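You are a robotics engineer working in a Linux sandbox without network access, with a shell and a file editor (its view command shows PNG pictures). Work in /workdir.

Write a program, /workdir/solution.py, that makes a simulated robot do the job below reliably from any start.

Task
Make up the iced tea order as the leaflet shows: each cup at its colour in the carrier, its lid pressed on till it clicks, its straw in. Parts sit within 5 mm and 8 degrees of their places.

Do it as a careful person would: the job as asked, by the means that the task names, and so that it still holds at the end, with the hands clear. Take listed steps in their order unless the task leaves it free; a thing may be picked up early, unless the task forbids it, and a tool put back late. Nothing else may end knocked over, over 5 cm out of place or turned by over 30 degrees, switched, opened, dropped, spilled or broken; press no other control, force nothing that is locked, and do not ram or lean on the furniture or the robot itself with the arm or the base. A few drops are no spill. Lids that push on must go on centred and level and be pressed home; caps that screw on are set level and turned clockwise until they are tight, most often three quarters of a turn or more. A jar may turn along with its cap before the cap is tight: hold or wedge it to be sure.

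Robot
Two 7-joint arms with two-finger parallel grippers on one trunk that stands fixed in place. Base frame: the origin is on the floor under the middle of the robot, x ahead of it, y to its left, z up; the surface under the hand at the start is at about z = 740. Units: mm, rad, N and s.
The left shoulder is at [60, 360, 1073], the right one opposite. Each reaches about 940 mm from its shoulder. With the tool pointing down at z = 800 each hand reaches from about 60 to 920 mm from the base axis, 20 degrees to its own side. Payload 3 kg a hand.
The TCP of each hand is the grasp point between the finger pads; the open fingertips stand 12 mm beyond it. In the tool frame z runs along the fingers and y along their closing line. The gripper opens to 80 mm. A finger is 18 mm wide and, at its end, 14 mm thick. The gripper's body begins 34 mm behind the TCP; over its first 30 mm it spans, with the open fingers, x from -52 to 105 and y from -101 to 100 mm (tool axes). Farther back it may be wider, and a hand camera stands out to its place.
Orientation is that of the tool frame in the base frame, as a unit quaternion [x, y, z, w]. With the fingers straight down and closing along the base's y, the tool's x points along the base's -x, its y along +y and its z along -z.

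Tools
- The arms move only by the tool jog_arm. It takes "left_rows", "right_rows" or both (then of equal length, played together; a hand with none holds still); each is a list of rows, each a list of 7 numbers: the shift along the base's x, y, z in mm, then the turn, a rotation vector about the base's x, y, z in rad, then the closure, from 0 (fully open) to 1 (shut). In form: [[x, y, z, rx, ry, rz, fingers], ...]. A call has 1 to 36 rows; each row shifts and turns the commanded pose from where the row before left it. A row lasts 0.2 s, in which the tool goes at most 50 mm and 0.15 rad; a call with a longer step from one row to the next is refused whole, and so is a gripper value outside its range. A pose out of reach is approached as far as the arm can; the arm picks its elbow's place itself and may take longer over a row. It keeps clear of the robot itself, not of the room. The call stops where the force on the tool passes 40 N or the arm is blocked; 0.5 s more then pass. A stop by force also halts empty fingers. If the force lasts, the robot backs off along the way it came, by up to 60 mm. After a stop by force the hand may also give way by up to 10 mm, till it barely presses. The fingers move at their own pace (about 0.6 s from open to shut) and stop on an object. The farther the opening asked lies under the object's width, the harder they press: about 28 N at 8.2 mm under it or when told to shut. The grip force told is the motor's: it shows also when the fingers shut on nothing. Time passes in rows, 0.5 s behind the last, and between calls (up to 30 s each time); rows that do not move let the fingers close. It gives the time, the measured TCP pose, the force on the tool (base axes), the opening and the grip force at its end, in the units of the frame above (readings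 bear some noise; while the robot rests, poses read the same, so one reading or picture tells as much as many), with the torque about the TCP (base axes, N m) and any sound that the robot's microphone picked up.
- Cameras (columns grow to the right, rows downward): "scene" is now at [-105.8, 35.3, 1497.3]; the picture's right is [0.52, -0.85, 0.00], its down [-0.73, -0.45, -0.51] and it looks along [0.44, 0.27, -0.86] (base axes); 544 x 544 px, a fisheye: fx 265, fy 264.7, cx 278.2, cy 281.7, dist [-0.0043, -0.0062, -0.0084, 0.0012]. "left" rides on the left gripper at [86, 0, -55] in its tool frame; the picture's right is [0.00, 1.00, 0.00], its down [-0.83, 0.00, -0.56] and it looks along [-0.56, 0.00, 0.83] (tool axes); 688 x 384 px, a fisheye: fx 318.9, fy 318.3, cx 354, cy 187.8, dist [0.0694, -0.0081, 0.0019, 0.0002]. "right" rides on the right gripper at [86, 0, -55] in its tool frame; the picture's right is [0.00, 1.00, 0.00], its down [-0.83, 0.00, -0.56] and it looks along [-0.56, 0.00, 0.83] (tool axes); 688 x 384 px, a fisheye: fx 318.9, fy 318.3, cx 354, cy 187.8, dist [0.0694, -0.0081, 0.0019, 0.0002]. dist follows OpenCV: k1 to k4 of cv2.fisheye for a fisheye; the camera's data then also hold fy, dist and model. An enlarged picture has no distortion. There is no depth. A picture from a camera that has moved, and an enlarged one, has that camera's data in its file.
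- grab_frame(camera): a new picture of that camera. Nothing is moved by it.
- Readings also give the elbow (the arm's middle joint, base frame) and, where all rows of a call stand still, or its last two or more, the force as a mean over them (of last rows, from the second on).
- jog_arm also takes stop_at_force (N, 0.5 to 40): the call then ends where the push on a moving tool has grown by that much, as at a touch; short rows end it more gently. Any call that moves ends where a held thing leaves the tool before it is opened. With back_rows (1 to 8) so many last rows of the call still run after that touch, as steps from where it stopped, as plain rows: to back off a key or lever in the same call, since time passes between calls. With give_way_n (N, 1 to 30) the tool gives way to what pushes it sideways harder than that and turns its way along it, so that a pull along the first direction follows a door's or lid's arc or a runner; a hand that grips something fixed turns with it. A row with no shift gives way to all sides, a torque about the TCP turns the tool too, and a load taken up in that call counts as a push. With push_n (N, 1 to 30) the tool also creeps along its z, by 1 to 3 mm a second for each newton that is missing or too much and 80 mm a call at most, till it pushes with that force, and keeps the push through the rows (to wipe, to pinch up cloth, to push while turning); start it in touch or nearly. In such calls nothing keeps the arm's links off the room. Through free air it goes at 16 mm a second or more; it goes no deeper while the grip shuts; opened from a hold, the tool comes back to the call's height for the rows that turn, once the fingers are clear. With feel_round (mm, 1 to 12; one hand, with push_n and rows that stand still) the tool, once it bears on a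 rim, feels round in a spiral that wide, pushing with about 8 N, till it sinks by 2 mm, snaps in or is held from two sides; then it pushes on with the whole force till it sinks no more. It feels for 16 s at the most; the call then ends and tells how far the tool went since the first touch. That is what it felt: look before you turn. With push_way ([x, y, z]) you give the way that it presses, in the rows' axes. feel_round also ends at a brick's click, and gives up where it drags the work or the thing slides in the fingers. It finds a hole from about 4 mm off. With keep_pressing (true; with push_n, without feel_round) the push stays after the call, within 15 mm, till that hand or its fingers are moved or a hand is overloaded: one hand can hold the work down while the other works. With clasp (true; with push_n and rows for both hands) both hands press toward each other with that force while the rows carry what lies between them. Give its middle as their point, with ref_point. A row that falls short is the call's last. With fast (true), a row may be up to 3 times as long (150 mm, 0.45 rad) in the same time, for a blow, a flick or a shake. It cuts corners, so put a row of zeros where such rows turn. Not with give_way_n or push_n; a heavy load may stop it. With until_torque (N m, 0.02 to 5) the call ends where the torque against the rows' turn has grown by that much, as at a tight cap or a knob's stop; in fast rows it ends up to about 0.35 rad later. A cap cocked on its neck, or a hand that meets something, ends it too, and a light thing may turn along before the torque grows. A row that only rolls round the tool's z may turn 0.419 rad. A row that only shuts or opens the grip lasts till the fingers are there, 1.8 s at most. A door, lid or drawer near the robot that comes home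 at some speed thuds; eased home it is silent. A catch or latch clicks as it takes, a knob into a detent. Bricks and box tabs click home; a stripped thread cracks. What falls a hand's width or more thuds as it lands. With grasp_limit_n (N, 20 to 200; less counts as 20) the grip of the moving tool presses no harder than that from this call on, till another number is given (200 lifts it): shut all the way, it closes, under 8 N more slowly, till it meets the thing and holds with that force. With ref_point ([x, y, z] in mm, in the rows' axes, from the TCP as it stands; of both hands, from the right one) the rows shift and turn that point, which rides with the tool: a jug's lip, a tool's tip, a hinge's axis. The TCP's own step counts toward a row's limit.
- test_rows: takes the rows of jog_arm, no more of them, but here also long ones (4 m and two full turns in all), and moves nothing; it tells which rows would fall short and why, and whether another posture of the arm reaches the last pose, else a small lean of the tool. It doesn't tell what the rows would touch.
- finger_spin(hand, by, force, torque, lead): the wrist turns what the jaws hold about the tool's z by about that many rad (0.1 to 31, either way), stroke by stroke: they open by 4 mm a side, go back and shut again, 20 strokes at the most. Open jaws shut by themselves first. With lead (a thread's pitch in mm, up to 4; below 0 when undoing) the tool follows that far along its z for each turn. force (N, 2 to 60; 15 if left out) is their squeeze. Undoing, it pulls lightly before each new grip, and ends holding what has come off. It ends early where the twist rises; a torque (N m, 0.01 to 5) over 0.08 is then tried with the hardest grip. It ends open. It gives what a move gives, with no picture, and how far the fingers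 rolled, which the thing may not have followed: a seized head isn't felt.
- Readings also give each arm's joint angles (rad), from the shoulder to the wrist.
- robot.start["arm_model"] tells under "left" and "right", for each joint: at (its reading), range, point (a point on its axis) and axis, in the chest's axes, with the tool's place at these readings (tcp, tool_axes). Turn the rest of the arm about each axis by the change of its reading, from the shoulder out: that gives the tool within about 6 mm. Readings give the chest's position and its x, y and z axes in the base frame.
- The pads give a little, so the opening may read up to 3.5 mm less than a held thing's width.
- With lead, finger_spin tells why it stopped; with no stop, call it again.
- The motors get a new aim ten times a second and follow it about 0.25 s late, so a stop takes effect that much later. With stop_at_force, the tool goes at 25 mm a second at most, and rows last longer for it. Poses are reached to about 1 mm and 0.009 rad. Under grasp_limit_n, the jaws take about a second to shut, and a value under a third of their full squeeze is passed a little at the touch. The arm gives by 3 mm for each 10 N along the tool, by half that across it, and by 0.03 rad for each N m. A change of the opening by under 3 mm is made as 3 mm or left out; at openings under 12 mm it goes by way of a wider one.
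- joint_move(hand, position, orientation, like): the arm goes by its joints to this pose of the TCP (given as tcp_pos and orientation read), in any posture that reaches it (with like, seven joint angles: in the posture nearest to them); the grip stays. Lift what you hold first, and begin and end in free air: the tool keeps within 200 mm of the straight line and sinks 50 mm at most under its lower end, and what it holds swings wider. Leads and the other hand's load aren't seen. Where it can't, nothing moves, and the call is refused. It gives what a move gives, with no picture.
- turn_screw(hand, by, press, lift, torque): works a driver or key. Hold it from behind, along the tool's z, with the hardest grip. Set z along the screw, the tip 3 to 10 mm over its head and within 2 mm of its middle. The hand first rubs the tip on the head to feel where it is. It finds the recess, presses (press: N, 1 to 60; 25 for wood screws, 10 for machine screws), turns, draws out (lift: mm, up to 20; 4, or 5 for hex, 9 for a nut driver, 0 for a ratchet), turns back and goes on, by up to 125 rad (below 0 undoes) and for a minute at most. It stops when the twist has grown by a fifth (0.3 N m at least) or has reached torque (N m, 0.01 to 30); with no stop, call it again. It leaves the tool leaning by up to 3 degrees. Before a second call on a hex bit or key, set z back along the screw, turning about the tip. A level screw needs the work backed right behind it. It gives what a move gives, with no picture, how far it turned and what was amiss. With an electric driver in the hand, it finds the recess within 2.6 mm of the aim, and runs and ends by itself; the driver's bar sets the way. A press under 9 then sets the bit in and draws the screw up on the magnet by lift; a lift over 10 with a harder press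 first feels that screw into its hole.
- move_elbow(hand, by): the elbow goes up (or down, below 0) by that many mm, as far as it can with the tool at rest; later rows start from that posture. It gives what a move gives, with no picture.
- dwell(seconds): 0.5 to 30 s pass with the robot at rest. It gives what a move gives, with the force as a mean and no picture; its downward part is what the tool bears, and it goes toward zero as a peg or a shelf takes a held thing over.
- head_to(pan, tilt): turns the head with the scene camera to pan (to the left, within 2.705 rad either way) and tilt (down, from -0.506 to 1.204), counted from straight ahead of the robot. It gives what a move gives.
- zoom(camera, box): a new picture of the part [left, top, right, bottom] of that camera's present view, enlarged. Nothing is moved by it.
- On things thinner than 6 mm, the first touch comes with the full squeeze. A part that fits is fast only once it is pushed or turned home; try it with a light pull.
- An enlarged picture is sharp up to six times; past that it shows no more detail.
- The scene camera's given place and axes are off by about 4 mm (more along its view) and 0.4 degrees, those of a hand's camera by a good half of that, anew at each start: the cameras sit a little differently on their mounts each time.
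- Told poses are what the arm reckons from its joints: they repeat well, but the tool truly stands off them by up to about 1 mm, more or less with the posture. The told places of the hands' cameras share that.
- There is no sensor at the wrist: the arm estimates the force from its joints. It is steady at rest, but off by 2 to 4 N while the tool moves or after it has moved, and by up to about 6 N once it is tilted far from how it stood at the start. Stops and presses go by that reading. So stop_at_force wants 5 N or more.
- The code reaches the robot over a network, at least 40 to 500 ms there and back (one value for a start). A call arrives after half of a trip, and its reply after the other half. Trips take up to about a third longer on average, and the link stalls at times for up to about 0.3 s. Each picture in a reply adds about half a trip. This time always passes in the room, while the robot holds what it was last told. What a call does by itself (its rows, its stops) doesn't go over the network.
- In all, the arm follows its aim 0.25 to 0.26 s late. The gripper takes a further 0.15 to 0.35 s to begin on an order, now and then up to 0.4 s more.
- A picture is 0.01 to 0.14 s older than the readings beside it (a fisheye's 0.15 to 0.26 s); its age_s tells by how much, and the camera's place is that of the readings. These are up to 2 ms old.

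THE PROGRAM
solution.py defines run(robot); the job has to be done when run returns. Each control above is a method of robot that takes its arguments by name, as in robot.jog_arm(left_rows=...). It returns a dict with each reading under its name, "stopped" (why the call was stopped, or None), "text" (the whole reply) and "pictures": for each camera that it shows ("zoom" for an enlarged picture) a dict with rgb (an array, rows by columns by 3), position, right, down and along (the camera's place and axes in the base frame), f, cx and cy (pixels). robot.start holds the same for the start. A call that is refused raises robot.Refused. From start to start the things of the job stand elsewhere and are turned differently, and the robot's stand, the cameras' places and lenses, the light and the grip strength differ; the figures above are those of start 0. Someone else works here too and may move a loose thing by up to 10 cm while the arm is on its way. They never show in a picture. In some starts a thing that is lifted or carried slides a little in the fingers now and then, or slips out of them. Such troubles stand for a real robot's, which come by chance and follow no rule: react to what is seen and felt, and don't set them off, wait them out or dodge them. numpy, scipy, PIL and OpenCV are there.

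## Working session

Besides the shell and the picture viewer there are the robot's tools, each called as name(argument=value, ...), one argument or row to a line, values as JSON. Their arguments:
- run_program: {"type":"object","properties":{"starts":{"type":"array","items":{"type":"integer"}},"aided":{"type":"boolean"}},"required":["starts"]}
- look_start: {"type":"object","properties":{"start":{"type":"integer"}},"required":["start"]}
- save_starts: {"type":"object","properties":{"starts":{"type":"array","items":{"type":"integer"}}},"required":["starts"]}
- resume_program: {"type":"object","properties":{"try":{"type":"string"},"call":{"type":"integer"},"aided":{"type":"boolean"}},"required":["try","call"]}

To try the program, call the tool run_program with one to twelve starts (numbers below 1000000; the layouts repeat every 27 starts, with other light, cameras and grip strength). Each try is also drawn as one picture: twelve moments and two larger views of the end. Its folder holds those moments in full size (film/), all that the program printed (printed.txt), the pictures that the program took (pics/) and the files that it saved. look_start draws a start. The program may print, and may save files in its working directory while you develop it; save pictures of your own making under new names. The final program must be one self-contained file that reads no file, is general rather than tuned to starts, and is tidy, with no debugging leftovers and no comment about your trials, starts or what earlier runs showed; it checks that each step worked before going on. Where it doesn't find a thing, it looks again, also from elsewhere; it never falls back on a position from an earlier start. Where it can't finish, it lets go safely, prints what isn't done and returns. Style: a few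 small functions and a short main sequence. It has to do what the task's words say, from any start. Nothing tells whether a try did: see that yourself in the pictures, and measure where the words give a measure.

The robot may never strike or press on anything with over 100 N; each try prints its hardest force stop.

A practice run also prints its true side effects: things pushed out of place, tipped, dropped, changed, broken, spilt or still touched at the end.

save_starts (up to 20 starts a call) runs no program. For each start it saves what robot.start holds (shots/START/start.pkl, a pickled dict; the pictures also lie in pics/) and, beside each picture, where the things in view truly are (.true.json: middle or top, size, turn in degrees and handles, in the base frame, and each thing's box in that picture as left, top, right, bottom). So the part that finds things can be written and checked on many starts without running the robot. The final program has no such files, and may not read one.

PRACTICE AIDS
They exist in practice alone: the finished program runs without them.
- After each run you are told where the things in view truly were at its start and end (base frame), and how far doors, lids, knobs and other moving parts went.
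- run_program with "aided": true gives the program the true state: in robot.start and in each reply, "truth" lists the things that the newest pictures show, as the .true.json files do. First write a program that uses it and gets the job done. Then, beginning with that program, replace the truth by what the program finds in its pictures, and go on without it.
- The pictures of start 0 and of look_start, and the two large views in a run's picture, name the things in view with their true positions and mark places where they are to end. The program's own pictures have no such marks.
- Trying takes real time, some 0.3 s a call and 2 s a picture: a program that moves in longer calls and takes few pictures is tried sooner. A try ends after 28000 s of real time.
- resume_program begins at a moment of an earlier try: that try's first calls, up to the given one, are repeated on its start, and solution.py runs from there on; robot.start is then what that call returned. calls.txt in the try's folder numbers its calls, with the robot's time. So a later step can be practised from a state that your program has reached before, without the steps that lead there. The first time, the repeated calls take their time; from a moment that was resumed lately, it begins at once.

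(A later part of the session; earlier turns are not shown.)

```bash
cd /workdir && ls && ls src && cat src/1_parts.py
```

```text
body.py
camlib.py
dev_survey.py
devlib.py
mont.py
old
pics
runs
shots
solution.py
src
start0
t1.py
t2.py
t3.py
t4.py
tab.py
vis.py
1_parts.py
2_vision.py
3_arm.py
4_table.py
"""Makes up the iced tea order: carrier square on the board, then cups, lids and straws, colour by colour.

Each round parks the hands, finds all parts by fitting their outlines to the three cameras' pictures, takes the
next part that is not in its place there, and checks it from close by. Lengths are in mm, poses are 4 x 4 matrices.
A part's origin is the middle of its foot; labels face its -y.
"""
import itertools

import cv2
import numpy as np
from numpy.linalg import inv, norm
from scipy.spatial.transform import Rotation

TABLE_Z = 740.0
BOARD_SIZE = (760, 260, 12)
POCKET_X = {"red": 84, "green": 0, "yellow": -84}
HEIGHT = {"board": 12, "block": 33, "carrier": 38, "cup": 95, "lid": 16, "straw": 150}
# How far above its seat a part first meets the thing that takes it, and how far above it waits to be looked at.
ENTRY = {"carrier": 3, "cup": 34, "lid": 6, "straw": 101}
HOVER = {"carrier": 20, "cup": 50, "lid": 45, "straw": 125}
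PRESS_FORCES = (17, 23, 29)


# Geometry

def frame(place=(0, 0, 0), axes=np.eye(3)):
    pose = np.eye(4)
    pose[:3, :3], pose[:3, 3] = axes, place
    return pose


def turn(axis, degrees):
    return frame(axes=Rotation.from_euler(axis, degrees, degrees=True).as_matrix())


def raised(pose, height):
    return frame((0, 0, height)) @ pose


def moved(pose, points):
    return np.asarray(points, float) @ pose[:3, :3].T + pose[:3, 3]


def step_between(start, end):
    """Shift and rotation vector, in the base's axes, that lead from one pose to another."""
    return np.r_[end[:3, 3] - start[:3, 3], Rotation.from_matrix(end[:3, :3] @ start[:3, :3].T).as_rotvec()]


def tilt_of(pose):
    return np.degrees(np.arccos(np.clip(pose[2, 2], -1, 1)))


def spin_of(pose):
    return np.degrees(np.arctan2(pose[1, 0] - pose[0, 1], pose[0, 0] + pose[1, 1]))


def levelled(pose, height):
    """The pose set upright about the point of its axis at that height."""
    return frame(moved(pose, (0, 0, height)) - (0, 0, height)) @ turn("z", spin_of(pose))


def wrapped(degrees):
    return (degrees + 180) % 360 - 180


def lathe(*profile, count=48):
    """Points on circles round the z axis, each circle given as radius and height."""
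    a = (np.arange(count) + 0.5) * 2 * np.pi / count
    return np.vstack([np.c_[r * np.cos(a), r * np.sin(a), np.full(count, z)] for r, z in profile])


def lattice(xs, ys, zs):
    return np.stack(np.meshgrid(xs, ys, zs), axis=-1).reshape(-1, 3).astype(float)


DOWN = turn("y", 180)


# Parts

def shape_of(kind, colour):
    """What a part looks like: for each tint, convex pieces that in turn add (True) or cut away (False) its patch."""
    if kind == "cup":
        tea = [(True, lathe((26.8, 77)))] if colour == "red" else []
        return {colour: [(True, lathe((22, 0), (29, 95))), (False, lathe((28.2, 95)))] + tea}
    if kind == "lid":
        return {colour: [(True, lathe((31.4, 0), (31.4, 7.8), (30.2, 9))), (True, lathe((22, 9), (22, 14.5), (20.5, 16)))]}
    if kind == "straw":
        return {colour: [(True, lathe((4, 0), (4, 150), count=24))]}
    if kind == "carrier":
        corners = lathe((10, 4), (10, 35), (7.5, 38), count=16)
        cell = corners + np.sign(corners) * (31.5, 29.5, 0)
        pulp = [(True, lattice((-126, 126), (-40, 40), (0, 4)))] + [(True, cell + (x, 0, 0)) for x in POCKET_X.values()]
        return {"pulp": pulp, **{c: [(True, lattice((x - 22, x + 22), (-36, -30), 38))] for c, x in POCKET_X.items()}}
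    if kind == "block":
        return {"wood": [(True, lattice((-75, 75), (-20, 20), (0, 33)))]}
    return {"plain": [(True, lattice((-0.5, 0.5), (-0.5, 0.5), 1) * BOARD_SIZE)]}


def skin_of(kind):
    """Points on a part that a hand has to keep clear of. The board's stand for the leaflet leaning behind it."""
    if kind == "cup":
        return lathe(*np.linspace((22, 0), (29, 95), 8), count=20)
    if kind == "lid":
        return lathe((31.5, 0), (31.5, 9), (22, 16), (9, 16), count=20)
    if kind == "straw":
        return lathe(*np.linspace((4, 0), (4, 150), 14), count=4)
    if kind == "carrier":
        return lattice(np.linspace(-126, 126, 19), np.linspace(-40, 40, 7), (0, 38))
    if kind == "block":
        return lattice(np.linspace(-75, 75, 12), np.linspace(-20, 20, 4), (12, 33))
    sheet = lattice(np.linspace(-260, 260, 27), 160, np.linspace(0, 260, 14))
    return sheet + sheet[:, 2:] * (0, 0.53, 0)


class Part:
    def __init__(self, kind, colour=None, base=None, seat=(0, 0, 0)):
        self.kind, self.colour, self.base, self.seat = kind, colour, base, frame(seat)
        self.name = f"{colour} {kind}" if colour else kind
        self.shape, self.skin, self.height = shape_of(kind, colour), skin_of(kind), HEIGHT[kind]
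        self.bounds = np.array([[self.skin.min(0), self.skin.max(0)]])
        self.pose = None
        self.placed = self.clicked = False
        self.tries = 0

    def middle(self):
        return moved(self.pose, (0, 0, self.height / 2))

    def goal(self):
        return self.base.pose @ self.seat

    def rests_on(self, other):
        return self.placed and (self.base is other or self.base.rests_on(other))


class Trouble(Exception):
    """A step did not work out; the job goes on with a fresh look at the table."""
```

```bash
cd /workdir && cat src/2_vision.py
```

```text
# Seeing

# Trapezoids over hue (degrees) and saturation.
TINTS = {
    "red": ((-30, -18, 6, 16), (0.22, 0.55, 1, 2)),
    "green": ((85, 110, 160, 180), (0.16, 0.42, 1, 2)),
    "yellow": ((38.5, 42.5, 62, 75), (0.3, 0.6, 1, 2)),
    "pulp": ((22, 29, 42, 48), (0.14, 0.27, 0.44, 0.56)),
    "wood": ((20, 27, 36, 41), (0.25, 0.46, 0.64, 0.74)),
}
# Corners of one open finger's dark pad, in the tool frame.
PAD = np.array([[7.3, 50.5, 10.9], [7.3, 39.8, 10.9], [-4.8, 41.3, 14.2], [-10.1, 41.4, 13.2],
                [-10.1, 40.8, -4.1], [-10.1, 49.1, -4.3], [7.3, 50.3, -4.1]])
# How far a fit may take a pose along and about the base's x, y and z (mm, rad).
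FREE = (30, 30, 30, 0.5, 0.5, 0.5)
FLAT = (30, 30, 0, 0, 0, 0.5)
SHIFT = (30, 30, 30, 0, 0, 0)


class View:
    """An enlarged picture, balanced to grey, with its camera and a map of the depth beyond which things are hidden."""

    def __init__(self, picture, correction=np.eye(4)):
        self.axes = np.array([picture["right"], picture["down"], picture["along"]]) @ correction[:3, :3].T
        self.eye = moved(correction, picture["position"])
        self.f, self.centre = picture["f"], np.array([picture["cx"], picture["cy"]])
        rgb = cv2.GaussianBlur(np.asarray(picture["rgb"], np.float32), (0, 0), 0.7) + 1
        few = rgb[::4, ::4].reshape(-1, 3)
        grey = few[(np.ptp(few, axis=1) < 0.25 * few.max(1)) & (few.max(1) > 40) & (few.max(1) < 245)]
        if len(grey) > 500:
            rgb /= np.median(grey / grey.mean(1, keepdims=True), axis=0)
        hue, self.saturation, self.value = cv2.split(cv2.cvtColor(rgb, cv2.COLOR_RGB2HSV))
        self.hue = (hue + 90) % 360 - 90
        self.maps = {"dark": -2 * np.log(self.value), "plain": 6 * np.log(self.value)}
        self.hide([], [])

    def hide(self, solids, lookalikes):
        """Leaves out what lies behind these convex solids, and all that lies in line with the lookalikes."""
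        depth = self.maps["depth"] = np.full_like(self.value, 1e5)
        pieces = [(norm(points.mean(0) - self.eye), points) for points in solids] + [(0, points) for points in lookalikes]
        for distance, points in sorted(pieces, key=lambda piece: -piece[0]):
            ahead = points[(points - self.eye) @ self.axes[2] > 5]
            if len(ahead) > 2:
                polygon = cv2.convexHull(np.int32(self.pixels(ahead).round()))
                cv2.fillConvexPoly(depth, polygon, distance)
                cv2.polylines(depth, [polygon], True, distance, 5)

    def tint(self, name):
        if name not in self.maps:
            hues, saturations = TINTS[name]
            self.maps[name] = np.float32(np.interp(self.hue, hues, (0, 1, 1, 0)) * np.interp(self.value, (12, 24), (0, 1))
                                         * np.interp(self.saturation, saturations, (0, 1, 1, 0)))
        return self.maps[name]

    def scale(self, points):
        return self.f / np.maximum((points - self.eye) @ self.axes[2], 1)

    def pixels(self, points):
        return (points - self.eye) @ self.axes[:2].T * self.scale(points)[..., None] + self.centre

    def lookup(self, layer, points):
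        uv = np.clip(self.pixels(points).round(), 0, len(layer) - 1).astype(int)
        return layer[uv[..., 1], uv[..., 0]] * (np.abs(uv - len(layer) / 2).max(-1) < len(layer) / 2 - 4)

    def shows(self, points):
        return norm(points - self.eye, axis=-1) < self.lookup(self.maps["depth"], points)

    def contrast(self, name, uv, step):
        inner, outer = (cv2.remap(self.tint(name), np.float32(at), None, cv2.INTER_LINEAR, borderMode=cv2.BORDER_REPLICATE)
                        for at in (uv - step, uv + step))
        return np.abs(inner - outer) if name == "plain" else inner - outer


def hull(view, points, pose):
    """A convex piece's contour in the view: its corners, their pixels, and the sides' outward normals and lengths."""
    uv = view.pixels(moved(pose, points))
    order = cv2.convexHull(np.float32(uv), returnPoints=False).ravel()
    order = np.append(order, order[0])
    sides = np.diff(uv[order], axis=0)
    lengths = norm(sides, axis=1) + 1e-9
    return points[order], uv[order], sides[:, ::-1] * (1, -1) / lengths[:, None], lengths


def outline(view, shape, pose, count, margin):
    """For each tint, the shape's points that lie on the rim of its patch, and the outward normals in the picture."""
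    for name, pieces in shape.items():
        hulls = [(adds, *hull(view, points, pose)) for adds, points in pieces
                 if adds or (view.eye - moved(pose, points[0])) @ pose[:3, 2] > 0]
        points, normals = [], []
        for adds, corners, _, outward, lengths in hulls:
            ends = np.r_[0, np.cumsum(lengths ** 0.7)]
            at = np.interp((np.arange(count) + 0.5) / count * ends[-1], ends, np.arange(len(ends)))
            side = at.astype(int)
            points.append(corners[side] + (at - side)[:, None] * (corners[side + 1] - corners[side]))
            normals.append(outward[side] if adds else -outward[side])
        points, normals = np.vstack(points), np.vstack(normals)
        probes = view.pixels(moved(pose, points)) + np.array([-margin, margin])[:, None, None] * normals
        painted = np.zeros(probes.shape[:2], bool)
        for adds, _, uv, outward, _ in hulls:
            painted[np.all(probes @ outward.T < np.sum(uv[:-1] * outward, axis=1), axis=-1)] = adds
        on_rim = painted[0] & ~painted[1]
        if on_rim.any():
            yield name, points[on_rim], normals[on_rim]


def edge_gaps(view, shape, pose, reach):
    """Rows of: outline point, direction across the outline, distance along it to the seen edge, pixels per mm."""
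    rows = [np.empty((0, 8))]
    for name, points, normals in outline(view, shape, pose, 90, 1.0):
        points = moved(pose, points)
        uv, scales = view.pixels(points), view.scale(points)
        span = int(np.clip(reach * np.median(scales), 2, 90)) + 1
        steps = np.arange(-span, span + 1)
        drop = view.contrast(name, uv[:, None] + steps[:, None] * normals[:, None], 1.5 * normals[:, None])
        peaks = drop[:, 1:-1] >= np.maximum(drop[:, :-2], drop[:, 2:])
        best = 1 + np.argmax(peaks * (np.tanh(drop) * np.exp(-0.7 * (steps / span) ** 2))[:, 1:-1], axis=1)
        weights = np.maximum(drop, 1e-6) ** 2 * (np.abs(steps - steps[best, None]) <= 2)
        gaps = np.where(drop[np.arange(len(uv)), best] > 0.25, weights @ steps / weights.sum(1), np.nan)
        across = np.c_[normals, -np.sum(normals * (uv - view.centre), axis=1) / view.f] @ view.axes
        rows.append(np.c_[points, across, gaps / scales, scales][view.shows(points)])
    return np.vstack(rows)


def fit(views, shape, start, slack=FREE, reach=8.0, pivot=(0, 0, 0)):
    """Moves a pose till the shape's outline lies on the pictures' edges. Gives it and the share that lies on them."""
    pose, change, pivot = start, np.zeros(6), moved(start, pivot)
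    stiffness = 1 / np.maximum(slack, 1e-6) ** 2
    for width in np.geomspace(reach, 1.2, 10):
        rows = np.vstack([edge_gaps(view, shape, pose, width) for view in views])
        seen = rows[np.isfinite(rows[:, 6])]
        gaps, spread = seen[:, 6], np.maximum(width / 4, 0.7 / seen[:, 7])
        slope = np.c_[seen[:, 3:6], np.cross(seen[:, :3] - pivot - change[:3], seen[:, 3:6])]
        step = np.zeros(6)
        for _ in range(4):
            weighted = slope.T / (3 * spread * (1 + ((gaps - slope @ step) / (2 * spread)) ** 2)) ** 2
            step = np.linalg.solve(weighted @ slope + np.diag(stiffness), weighted @ gaps - stiffness * change)
        change += step
        pose = frame(pivot + change[:3], Rotation.from_rotvec(change[3:]).as_matrix()) @ frame(-pivot) @ start
    return pose, np.sum(np.abs(gaps - slope @ step) < np.maximum(0.7, 1.5 / seen[:, 7])) / max(len(rows), 12)


def likeness(views, shape, pose, shifts, count):
    """For each shift of the pose: the contrast summed over the outline's visible points, their number, and that of all."""
    total, shown, whole = np.zeros(len(shifts)), np.zeros(len(shifts)), 1e-9
    typical = frame(shifts.mean(0)) @ pose
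    for view in views:
        margin = max(1.8, 3.5 * view.scale(typical[:3, 3]))
        for name, points, normals in outline(view, shape, typical, count, margin):
            points = moved(pose, points) + shifts[:, None]
            visible = view.shows(points)
            total += np.sum(np.clip(view.contrast(name, view.pixels(points), margin * normals), 0, 1) * visible, axis=1)
            shown += visible.sum(1)
            whole += len(normals)
    return total, shown, whole


def merit(views, shape, pose, shifts=np.zeros((1, 3)), count=36):
    total, shown, whole = likeness(views, shape, pose, shifts, count)
    return total / np.maximum(shown, 0.5 * whole)


def tinted_spots(views, name, spots, radius):
    """The spots that have the tint within that radius in at least two views, or in the only one."""
    votes = 0
    for view in views:
        size = 2 * int(radius * view.scale(spots.mean(0))) + 1
        votes = votes + (view.lookup(cv2.dilate(view.tint(name) * (view.maps["depth"] > 0), np.ones((size, size))), spots) > 0.6)
    return spots[votes >= min(2, len(views))]


def search(views, part, attitudes, spots, slack=FREE):
    """The pose that suits the pictures best, starting from these attitudes with the middle at these spots."""
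    if not len(spots):
        return None, 0
    middle, found = np.array([0, 0, part.height / 2]), []
    cells = (spots[:, :2] - spots[:, :2].min(0)) // 160 @ (1, 100)
    for attitude, cell in itertools.product(attitudes, np.unique(cells)):
        pose, shifts = attitude @ frame(-middle), spots[cells == cell]
        shifts = shifts[np.argsort(-merit(views, part.shape, pose, shifts, 10))[:12]]
        merits = merit(views, part.shape, pose, shifts)
        found.append((merits.max(), frame(shifts[merits.argmax()]) @ pose))
    found.sort(key=lambda entry: -entry[0])
    poses = [fit(views, part.shape, pose, slack, 7, middle)[0] for _, pose in found[:4]]
    return max(((pose, merit(views, part.shape, pose)[0]) for pose in poses), key=lambda entry: entry[1])


def attitudes(tilts, step):
    """Turns that lean a part by these tilts to all sides, about that many degrees apart."""
    return [turn("z", side) @ turn("y", tilt) for tilt in tilts
            for side in np.linspace(0, 360, 1 + int(359 * np.sin(np.radians(tilt)) / step), endpoint=False)]


def with_label(views, cup):
    """The cup's pose, spun about its axis to where its white label is seen, or else to the side that is not seen."""
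    wall = lathe(*np.linspace((25.4, 46), (27.2, 70), 7), count=180).reshape(7, 180, 3)
    points, outward = moved(cup.pose, wall), (wall * (1, 1, 0) / 26 - (0, 0, 0.07)) @ cup.pose[:3, :3].T
    whiteness = np.zeros(180)
    for view in views:
        facing = np.sum((view.eye - points) * outward, axis=-1) / norm(view.eye - points, axis=-1)
        weight = np.maximum(facing - 0.15, 0) * view.shows(points) * view.scale(points) ** 2
        whiteness += np.sum(weight * (0.5 - view.lookup(view.tint(cup.colour), points)), axis=0)
    sides = np.arange(1, 360, 2)
    cover = np.clip(25.5 - np.abs(wrapped(sides - sides[:, None])) / 2, 0, 1) @ whiteness
    odds = np.exp((cover - cover.max()) / (0.01 * np.ptp(cover) + 1e-9))
    return cup.pose @ turn("z", np.degrees(np.angle(odds @ np.exp(1j * np.radians(sides)))) + 90)


def enlarge(robot, camera, lens, eye, axes, points):
    """A picture of that camera, enlarged so that it just shows these points."""
    local = (np.asarray(points) - eye) @ np.transpose(axes)
    slopes = np.clip(local[:, :2] / np.maximum(local[:, 2:], 1), -1.2, 1.2)
    middle, half = (slopes.min(0) + slopes.max(0)) / 2, max(np.ptp(slopes, axis=0).max() / 2, 0.2)
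    ends = middle + half * np.array([[-1, 0], [1, 0], [0, -1], [0, 1]])
    spread = norm(ends, axis=1, keepdims=True) + 1e-9
    uv = lens["f"] * ends * np.arctan(spread) / spread + (lens["cx"], lens["cy"])
    size = np.array(np.shape(lens["rgb"])[1::-1])
    corners = np.r_[np.clip(uv.min(0), 0, size - 40), np.clip(uv.max(0), 40, size)]
    return robot.zoom(camera=camera, box=[int(c) for c in corners])["pictures"]["zoom"]
```

```bash
cd /workdir && cat src/3_arm.py src/4_table.py; cat dev_survey.py
```

```text
# Arms

REACH = 706
CAMERA = frame((86, 0, -55), np.transpose([[0, 1, 0], [-0.827, 0, -0.562], [-0.562, 0, 0.827]]))
# The least and the comfortable clearance of each box of hand_boxes, and last of the wrist.
NEEDED = np.array([0.2, 0.2, 1, 1, 2, 2, 4, 4, 4, 5, 5])
WANTED = np.array([8, 8, 10, 10, 12, 12, 25, 25, 25, 30, 30])


def hand_boxes(opening):
    """Low and high corners, in the tool frame, of the fingers' three sections, the body, its two boxes and its neck."""
    y = opening / 2
    finger = [((-9, y, -4), (9, y + 14, 12)), ((-10, y + 5, -15), (10, y + 21, -4)), ((-11, y + 4, -32), (11, y + 27, -15))]
    fingers = [np.sort(np.multiply(section, (1, side, 1)), axis=0) for section in finger for side in (1, -1)]
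    return np.array(fingers + [((-24, -104, -155), (24, 104, -33)), ((-54, -22, -85), (-24, 22, -40)),
                               ((45, -18, -92), (114, 18, -44)), ((-50, -50, -290), (50, 50, -100))])


def box_corners(boxes):
    return np.stack([np.where(high, boxes[:, 1], boxes[:, 0]) for high in itertools.product((0, 1), repeat=3)], axis=1)


class Arm:
    def __init__(self, robot, hand):
        self.robot, self.hand, self.side = robot, hand, 1 if hand == "left" else -1
        self.shoulder = np.add(robot.start["chest position"], (60, 360 * self.side, 0))
        self.opening, self.camera_error, self.load = 80.0, None, None
        self.read(robot.start)

    def read(self, reply):
        self.pose = frame(reply[self.hand + "_tcp_pos"], Rotation.from_quat(reply[self.hand + "_orientation"]).as_matrix())
        self.width = reply[self.hand + "_width"]
        return reply

    def rows(self, poses, stride, twist=0.13):
        rows = []
        for start, end in zip([self.pose] + poses, poses):
            step = step_between(start, end)
            count = 1 + int(max(norm(step[:3]) / stride, norm(step[3:]) / twist))
            rows += [(step / count).tolist() + [1 - self.opening / 80]] * count
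        return rows

    def move(self, poses, stride=36, **options):
        """Goes through the poses, in steps of at most stride per row, and gives the last reply."""
        rows = self.rows(poses + poses[-1:], stride)
        for first in range(0, len(rows), 36):
            reply = self.read(self.robot.jog_arm(**{self.hand + "_rows": rows[first:first + 36]}, **options))
            if reply["stopped"]:
                break
        return reply

    def settle(self, pose):
        for _ in range(3):
            self.move([pose], 15)
            if norm(step_between(self.pose, pose) * (1, 1, 0.3, 100, 100, 0)) < 0.8:
                break

    def feel(self, pose):
        """Goes slowly toward the pose until something is touched, and gives how far short of it the hand stopped."""
        self.move([pose], 4, stop_at_force=6)
        return norm(pose[:3, 3] - self.pose[:3, 3])

    def grip(self, opening):
        self.opening = opening
        self.move([self.pose], grasp_limit_n=22)

    def can_follow(self, poses):
        try:
            return "short" not in self.robot.test_rows(**{self.hand + "_rows": self.rows(poses, 1000, 1.5)})["text"]
        except self.robot.Refused:
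            return False

    def bearing(self, place):
        return np.degrees(np.arctan2(place[1] - self.shoulder[1], place[0] - self.shoulder[0]))

    def heading(self, pose):
        """The tool's turn about the vertical, counted within the range of the wrist."""
        middle = self.bearing(pose[:3, 3]) - 45 * self.side
        return middle + wrapped(spin_of(pose @ DOWN) - middle)

    def wrist(self, pose):
        neck, axis = moved(pose, (0, 0, -207)), pose[:3, 2]
        inward = np.cross(axis, np.cross((self.shoulder - neck) * (1, 1, 0), axis))
        return neck + 88 * inward / (norm(inward) + 1e-9)

    def strain(self, pose, lift):
        """How awkward it is to reach this pose and that far above it; infinite where it is out of reach."""
        stretch = max(norm(self.wrist(pose) + (0, 0, height) - self.shoulder) for height in (0, lift))
        twist, lean = self.heading(pose) - self.bearing(pose[:3, 3]), 180 - tilt_of(pose)
        if stretch > REACH or abs(twist + 45 * self.side) > 150 or lean > 63:
            return np.inf
        return 0.3 * max(0, stretch - 670) + 8 * (twist / 100) ** 2 + 0.6 * lean + lean ** 2 / 100

    def route(self, start, end, height, count):
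        """Poses that lead up to at least that height, across, turning the way that the wrist allows, and down."""
        places = [np.maximum(pose[:3, 3], (-np.inf, -np.inf, height)) for pose in (start, end)]
        headings = self.heading(start), self.heading(end)
        leans = [step_between(DOWN, turn("z", -heading) @ pose)[3:] for heading, pose in zip(headings, (start, end))]
        return [frame(place) @ turn("z", heading) @ frame(axes=Rotation.from_rotvec(lean).as_matrix()) @ DOWN
                for place, heading, lean in zip(*(np.linspace(*ends, count) for ends in (places, headings, leans)))] + [end]

    def look(self, points):
        camera = self.pose @ CAMERA
        picture = enlarge(self.robot, self.hand, self.robot.start["pictures"][self.hand], camera[:3, 3], camera[:3, :3].T, points)
        return View(picture) if self.camera_error is None else View(picture, frame(-self.pose[:3, :3] @ self.camera_error))

    def calibrate(self):
        """Finds how the camera sits on its mount from where it sees the open fingers' pads."""
        if self.camera_error is None:
            view = self.look(moved(self.pose, lattice(0, (-62, 62), 8)))
            pose, share = fit([view], {"dark": [(True, PAD), (True, PAD * (1, -1, 1))]}, self.pose, SHIFT, 6)
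            if share > 0.7:
                self.camera_error = moved(inv(self.pose), pose[:3, 3])


# The table

# Where the hands wait and look from: ahead of and beside the board's middle, height, turn inward.
LOOKOUTS = ((-190, 330, 1110, 25), (-60, 300, 1120, 65), (-280, 220, 1080, 0))


class Table:
    """The robot and what it knows of the things before it."""

    def __init__(self, robot):
        self.robot, self.arms = robot, [Arm(robot, "left"), Arm(robot, "right")]
        self.board, self.block = Part("board"), Part("block")
        self.carrier = Part("carrier", None, self.board, (0, -55, 12))
        cups = [Part("cup", colour, self.carrier, (x, 0, 4)) for colour, x in POCKET_X.items()]
        lids = [Part("lid", cup.colour, cup, (0, 0, 89.3)) for cup in cups]
        straws = [Part("straw", lid.colour, lid, (0, 0, -85.3)) for lid in lids]
        self.steps = [[self.carrier], cups, lids, straws]
        self.parts = [self.carrier] + cups + lids + straws
        self.head, self.head_error, self.views = None, np.eye(4), []

    def known(self, without=None):
        return [part for part in [self.block] + self.parts if part.pose is not None and part is not without]

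    def obstacles(self, without=None):
        return np.vstack([moved(part.pose, part.skin) for part in [self.board] + self.known(without)])

    def inset(self, points):
        """How far inside the board's edges these points lie, seen from above."""
        return np.min(np.divide(BOARD_SIZE[:2], 2) - np.abs(moved(inv(self.board.pose), points)[..., :2]), axis=-1)

    def floor(self, points, margin=0):
        return TABLE_Z + BOARD_SIZE[2] * (self.inset(points) > -margin)

    def unhide(self, views, part):
        """Has the views leave out what the hands and the other parts hide of this one."""
        solids = [moved(arm.pose, corners) for arm in self.arms for corners in box_corners(hand_boxes(arm.width - 4)[:7])]
        lookalikes = []
        for other in self.known(part):
            pieces = [moved(other.pose, points) for adds, points in next(iter(other.shape.values())) if adds]
            (lookalikes if other.colour and other.colour == part.colour else solids).extend(pieces)
        for view in views:
            view.hide(solids, lookalikes)
        return views

    def update(self, part, pose):
        """Notes a part's new pose; what is fitted to it goes along."""
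        for other in self.parts:
            if other.rests_on(part) and part.pose is not None:
                other.pose = pose @ inv(part.pose) @ other.pose
        part.pose = pose

    def measure(self, part, views, slack=FREE, reach=8):
        """Fits the part in these views, starting from where it was thought to be, and tells whether it is there."""
        pose, share = fit(self.unhide(views, part), part.shape, part.pose, slack, reach, (0, 0, part.height))
        if share > 0.55:
            self.update(part, pose)
        return share > 0.55

    def centre(self):
        if self.board.pose is not None:
            return self.board.pose[:3, 3]
        return np.array([680, np.mean([self.robot.start[arm.hand + "_tcp_pos"][1] for arm in self.arms]), TABLE_Z])

    def park(self, lookout=LOOKOUTS[0]):
        ahead, beside, height, inward = lookout
        for arm in self.arms:
            place = np.r_[self.centre()[:2] + (ahead, beside * arm.side), height]
            pose = frame(place) @ turn("z", -inward * arm.side) @ turn("y", 166)
            if norm(step_between(arm.pose, pose) * (1, 1, 1, 300, 300, 300)) > 20 or arm.opening < 80:
                arm.move([raised(arm.pose, max(0, 1000 - arm.pose[2, 3]))])
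                arm.opening = 80
                arm.move(arm.route(arm.pose, pose, 0, 4)[1:-1], 48)

    def overview(self, wide=1.0):
        if self.head is None:
            self.robot.head_to(pan=float(np.arctan2(self.centre()[1], self.centre()[0] + 150)), tilt=0.8)
            self.robot.dwell(seconds=0.5)
            self.head = self.robot.grab_frame(camera="scene")["pictures"]["scene"]
        axes = [self.head["right"], self.head["down"], self.head["along"]]
        corners = self.centre() + wide * lattice((-200, 200), (-520, 520), 0)
        return View(enlarge(self.robot, "scene", self.head, self.head["position"], axes, corners), self.head_error)

    def find_board(self):
        """Finds the straw block by its wood, and the board under it by its edges."""
        views = self.unhide([self.overview(1.15)], self.block)
        spots = self.centre() + lattice(np.arange(-250, 350, 4), np.arange(-450, 450, 4), 28.5)
        turns = [turn("z", angle) for angle in range(-130, -49, 5)]
        block, quality = search(views, self.block, turns, tinted_spots(views, "wood", spots, 5), FLAT)
        if quality > 0.3:
            spots = moved(block, lattice(np.arange(-120, 121, 4), np.arange(-150, 60, 4), -6))
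            turns = [turn("z", spin_of(block) + angle) for angle in range(-8, 9)]
            board, quality = search(views, self.board, turns, spots, FLAT)
            self.board.pose = board if quality > 0.35 else None

    def align_head(self, hand_views):
        """Measures the board with the hands' cameras and corrects the scene camera so that it agrees with them."""
        seen = self.board.pose
        pose, share = fit(self.unhide(hand_views, self.board), self.board.shape, seen, FLAT, 25)
        if share > 0.4:
            seen, _ = fit(self.unhide([self.overview()], self.board), self.board.shape, seen, (30, 30, 10, 0.01, 0.01, 0.1))
            self.board.pose, self.head_error = pose, pose @ inv(seen)

    def find(self, part):
        """Searches the whole table for a part, first as it usually stands or lies, then in any attitude."""
        views, step = self.unhide(self.views, part), 8 if part.kind == "carrier" else 5
        top = 45 if part.kind in ("carrier", "block") else 135
        spots = moved(self.board.pose, lattice(np.arange(-590, 590, step), np.arange(-370, 200, step), np.arange(5, top, step)))
        spots = tinted_spots(views, next(iter(part.shape)), spots, 14 if part.kind == "cup" else 3)
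        usual = {"cup": attitudes((0, 86), 15), "lid": attitudes((0, 20), 20), "straw": attitudes((0,), 6)}
        unusual = {"cup": attitudes(range(15, 181, 15), 20), "lid": attitudes(range(40, 181, 20), 20),
                   "straw": attitudes(range(6, 91, 7), 7)}
        best, quality = None, 0.4
        for turns in (usual.get(part.kind, [turn("z", angle) for angle in range(0, 360, 8)]), unusual.get(part.kind)):
            if turns and quality < 0.6:
                best, quality = max((best, quality), search(views, part, turns, spots), key=lambda entry: entry[1])
        return best

    def track(self, part):
        """Keeps the part's pose where the pictures do not speak against it; else searches for the part."""
        if part.pose is not None:
            total, shown, _ = likeness(self.unhide(self.views, part), part.shape, part.pose, np.zeros((1, 3)), 36)
            if shown[0] < 20 or total[0] > 0.5 * shown[0] or self.measure(part, self.views):
                return
        pose = self.find(part)
        if pose is not None:
            self.update(part, pose)
            part.placed = False
        elif not part.placed:
            part.pose = None

    def survey(self):
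        """Parks the hands and brings all poses up to date, looking from further places while a part is missing."""
        for lookout in LOOKOUTS:
            self.park(lookout)
            if self.board.pose is None:
                self.find_board()
                if self.board.pose is None:
                    continue
                self.park(lookout)
            for arm in self.arms:
                arm.calibrate()
            hand_views = [arm.look(moved(arm.pose @ CAMERA, lattice((-100, 100), (-60, 20), 100))) for arm in self.arms]
            if not self.views:
                self.align_head(hand_views)
            self.views = hand_views + [self.overview()]
            for part in [self.block] + self.parts:
                self.track(part)
            if all(part.pose is not None for part in self.parts):
                return



import pickle,time
def run(robot):
    log=[]
    class Rec:
        start=robot.start; Refused=robot.Refused
        def __getattr__(s,n):
            def f(**k):
                r=getattr(robot,n)(**k); log.append((n,k,r)); return r
            return f
    t=Table(Rec())
    try:
        t0=time.process_time(); t.survey(); print('cpu',time.process_time()-t0)
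    finally: pickle.dump((robot.start,log),open('log.pkl','wb'))
    for p in [t.board,t.block]+t.parts: print(p.name,None if p.pose is None else (p.middle().round(1).tolist(),round(tilt_of(p.pose)),round(spin_of(p.pose))),end='; ')
```

View /workdir/start0/pics/000_scene.png

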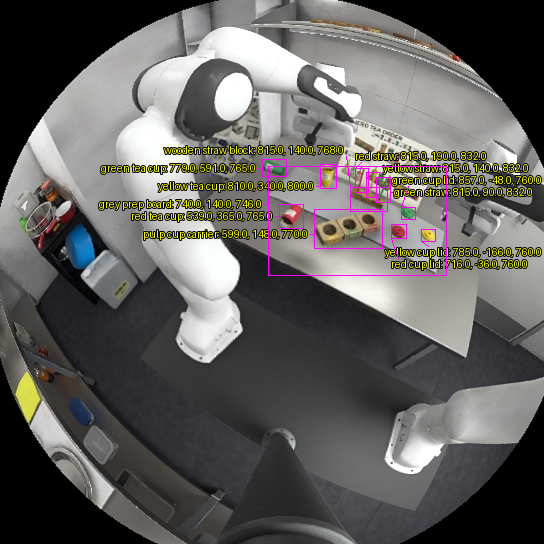

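```bash
cd /workdir && cat tab.py devlib.py mont.py vis.py; python3 tab.py 0 21; ls runs/011_start21 runs/011_start21/pics; cat runs/011_start21/calls.txt
```

```text
import json,pickle,sys
for s in (map(int,sys.argv[1:]) if len(sys.argv)>1 else range(27)):
    th={}
    for c in ['scene','left','right']:
        for t in json.load(open(f'shots/{s}/pics/000_{c}.true.json'))['things']:
            th[t['name']]=t
    st=pickle.load(open(f'shots/{s}/start.pkl','rb'))
    print('==',s,st['left_tcp_pos'],st['right_tcp_pos'],st['chest position'],st['head pan, tilt'])
    for n in sorted(th,key=lambda n:n.split()[-1]+n):
        t=th[n]
        print('  ',n.ljust(20),[int(v) for v in t['centre']],[int(v) for v in t['size']],int(t['yaw']),t['tilt'],[int(v) for v in t['foot_top_z']],{k:v for k,v in t.items() if k not in('name','centre','size','yaw','tilt','foot_top_z','box')} or '')
import numpy as np, pickle
from scipy.spatial.transform import Rotation as Rot
DOWN=Rot.from_quat([0,1,0,0])
def ori(yaw=0,pitch=0,roll=0):
    return Rot.from_euler('z',yaw,degrees=True)*Rot.from_euler('y',-pitch,degrees=True)*Rot.from_euler('x',roll,degrees=True)*DOWN
class B:
    def __init__(s,robot): s.r=robot; s.s=robot.start
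    def call(s,name,**k):
        s.s=getattr(s.r,name)(**k); return s.s
    def pose(s,h): return np.array(s.s[h+'_tcp_pos']),Rot.from_quat(s.s[h+'_orientation'])
    def go(s,h,p=None,R=None,g=0,step=40,**k):
        p0,R0=s.pose(h)
        p=p0 if p is None else np.array(p,float); R=R0 if R is None else R
        d=p-p0; w=(R*R0.inv()).as_rotvec()
        n=int(max(1,np.ceil(np.linalg.norm(d)/step),np.ceil(np.linalg.norm(w)/0.14)))
        r=s.call('jog_arm',**{h+'_rows':[[*map(float,d/n),*map(float,w/n),g]]*n},**k)
        s.show(h,p,R)
        return r
    def show(s,h,p=None,R=None):
        r=s.s; p1,R1=s.pose(h)
        extra=[l for l in r['text'].split('\n') if not l.startswith(('left','right','chest','head','t:'))]
        print(r['t'],h,p1,'err',None if p is None else (p1-p).round(1),None if R is None else np.degrees((R1*R.inv()).as_rotvec()).round(2),'F',r[h+'_contact_force'],'w',r[h+'_width'],r[h+'_grasp_force'],[e[:70] for e in extra])
    def cam(s,h):
        p,R=s.pose(h)
        return p+R.apply([86,0,-55]),R.apply([[0,1,0],[-.827,0,-.562],[-.562,0,.827]])
    def zoom(s,h,P,rad):
        c,A=s.cam(h); v=A@(np.array(P)-c); d=np.linalg.norm(v)
        th=np.arccos(v[2]/d); t=th*(1+.0694*th**2-.0081*th**4)
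        uv=np.array([354,188])+319*t*v[:2]/max(np.linalg.norm(v[:2]),1e-9); k=319*rad/d
        box=[max(0,uv[0]-k),max(0,uv[1]-k),min(688,uv[0]+k),min(384,uv[1]+k)]
        r=s.r.zoom(camera=h,box=[int(b) for b in box]); print('zoom',[int(b) for b in box],r['text'][:60]); return r
    def truth(s,name,r=None):
        for t in (r or s.s).get('truth',[]):
            if t['name']==name: return t

def T(b,robot,names,cam='scene'):
    r=robot.grab_frame(camera=cam)
    for n in names:
        t=b.truth(n,r); print('   T',n,t and (t['centre'],t['yaw'],t['tilt'],t['foot_top_z']))
import sys,cv2,numpy as np
def mont(ims,cols,size):
    out=[]
    for im in ims:
        k=size/max(im.shape[:2]); im=cv2.resize(im,None,fx=k,fy=k,interpolation=cv2.INTER_AREA if k<1 else cv2.INTER_CUBIC)
        out.append(im)
    H=max(i.shape[0] for i in out); W=max(i.shape[1] for i in out)
    rows=(len(out)+cols-1)//cols
    M=np.zeros((rows*H,cols*W,3),np.uint8)
    for i,im in enumerate(out):
        M[i//cols*H:i//cols*H+im.shape[0],i%cols*W:i%cols*W+im.shape[1]]=im
    return M
if __name__=='__main__':
    cols,size=int(sys.argv[1]),int(sys.argv[2])
    ims=[]
    for f in sys.argv[3:]:
        im=cv2.imread(f); k=max(im.shape)/size
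        cv2.putText(im,f.split('/')[-1][:-4],(4,int(14*k)),0,0.45*k,(255,0,255),max(1,int(k))); ims.append(im)
    cv2.imwrite('/tmp/m.png',mont(ims,cols,size))
import cv2,numpy as np
def draw(S,view,rgb,items):
    im=np.ascontiguousarray(np.asarray(rgb)[:,:,::-1]).copy()
    for shape,pose in items:
        for name,pts,n in S.outline(view,shape,pose,90,1.0):
            for u in view.pixels(S.moved(pose,pts)):
                if np.all(np.abs(u)<5000): cv2.circle(im,(int(u[0]*16),int(u[1]*16)),16,(255,0,255) if name!='red' else (255,255,0),-1,cv2.LINE_AA,4)
    return im
== 0 [613.8, 307.6, 1062.2] [532.6, -169.8, 1056.0] [0.2, -0.0, 1072.9] [0.546, 1.035]
   wooden straw block   [815, 140, 768] [150, 40, 33] -90 0 [752, 785] 
   grey prep board      [740, 140, 746] [760, 260, 12] -90 0 [740, 752] 
   pulp cup carrier     [599, 148, 770] [252, 80, 38] -41 5 [740, 800] 
   green tea cup        [779, 591, 765] [58, 58, 95] -23 86 [729, 802] 
   red tea cup          [539, 365, 765] [58, 58, 95] 92 86 [729, 802] 
   yellow tea cup       [810, 340, 800] [58, 58, 95] -90 0 [752, 847] 
   green cup lid        [857, -48, 760] [63, 63, 16] 61 0 [752, 768] 
   red cup lid          [716, -36, 760] [63, 63, 16] 87 0 [752, 768] 
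   yellow cup lid       [785, -166, 760] [63, 63, 16] -96 0 [752, 768] 
   green straw          [815, 90, 832] [8, 8, 150] -90 0 [757, 907] 
   red straw            [815, 190, 832] [8, 8, 150] -90 0 [757, 907] 
   yellow straw         [815, 140, 832] [8, 8, 150] -90 0 [757, 907] 
== 21 [593.6, 296.0, 1050.1] [615.0, -251.0, 1066.0] [-0.2, -0.0, 1073.0] [-0.072, 0.768]
   wooden straw block   [725, 61, 768] [150, 40, 33] -89 0 [752, 785] 
   grey prep board      [650, 59, 746] [760, 260, 12] -89 0 [740, 752] 
   pulp cup carrier     [517, 67, 771] [252, 80, 38] 164 5 [740, 802] 
   green tea cup        [659, 337, 800] [58, 58, 95] -95 0 [752, 847] 
   red tea cup          [573, 275, 800] [58, 58, 95] 159 0 [752, 847] 
   yellow tea cup       [713, 211, 800] [58, 58, 95] 67 0 [752, 847] 
   green cup lid        [758, -117, 760] [63, 63, 16] 93 0 [752, 768] 
   red cup lid          [521, -190, 759] [63, 63, 16] 107 21 [737, 780] 
   yellow cup lid       [709, -262, 760] [63, 63, 16] -95 0 [752, 768] 
   cucumber round       [789, -300, 1466] [37, 37, 9] -89 0 [1462, 1471] 
   green straw          [726, 11, 832] [8, 8, 150] -89 0 [757, 907] 
   red straw            [724, 111, 832] [8, 8, 150] -89 0 [757, 907] 
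   yellow straw         [725, 61, 832] [8, 8, 150] -89 0 [757, 907] 
runs/011_start21:
calls.txt
film
film.png
log.pkl
pics
printed.txt
solution.py

runs/011_start21/pics:
000_left.json
000_left.png
000_right.json
000_right.png
000_scene.json
000_scene.png
008_scene.json
008_scene.png
009_zoom.json
009_zoom.png
015_zoom.json
015_zoom.png
016_zoom.json
016_zoom.png
017_zoom.json
017_zoom.png
018_zoom.json
018_zoom.png
019_zoom.json
019_zoom.png
020_zoom.json
020_zoom.png
1 1.1 s jog_arm
2 3.3 s jog_arm
3 4.4 s jog_arm
4 6.6 s jog_arm
5 8.0 s head_to
6 9.2 s dwell
7 9.5 s grab_frame
8 9.9 s zoom
9 11.7 s jog_arm
10 13.2 s jog_arm
11 14.4 s jog_arm
12 16.0 s jog_arm
13 16.3 s zoom
14 16.8 s zoom
15 17.2 s zoom
16 17.7 s zoom
17 18.1 s zoom
18 18.6 s zoom
```

```bash
cd /workdir && python3 mont.py 3 520 runs/011_start21/pics/0{17,18,20}_zoom.png; cat runs/011_start21/printed.txt; ls start0 start0/pics pics
```

```text
cpu 36.326607962
board ([648.3, 58.6, 746.0], 0, -88); block ([730.5, 63.3, 763.5], 18, 90); carrier ([517.0, 66.6, 769.0], 5, 164); red cup ([572.5, 276.5, 797.0], 2, 4); green cup ([658.6, 338.3, 798.8], 0, -7); yellow cup ([712.7, 211.7, 800.5], 0, -14); red lid ([522.0, -190.7, 758.6], 16, -1); green lid ([760.2, -116.6, 760.5], 1, 55); yellow lid ([712.0, -261.7, 759.7], 4, 49); red straw ([722.5, 112.8, 864.2], 1, -5); green straw ([726.5, 12.4, 827.6], 0, 2); yellow straw ([724.2, 62.3, 860.0], 1, 6); pics:

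start0:
pics

start0/pics:
000_left.json
000_left.png
000_right.json
000_right.png
000_scene.json
000_scene.png
```

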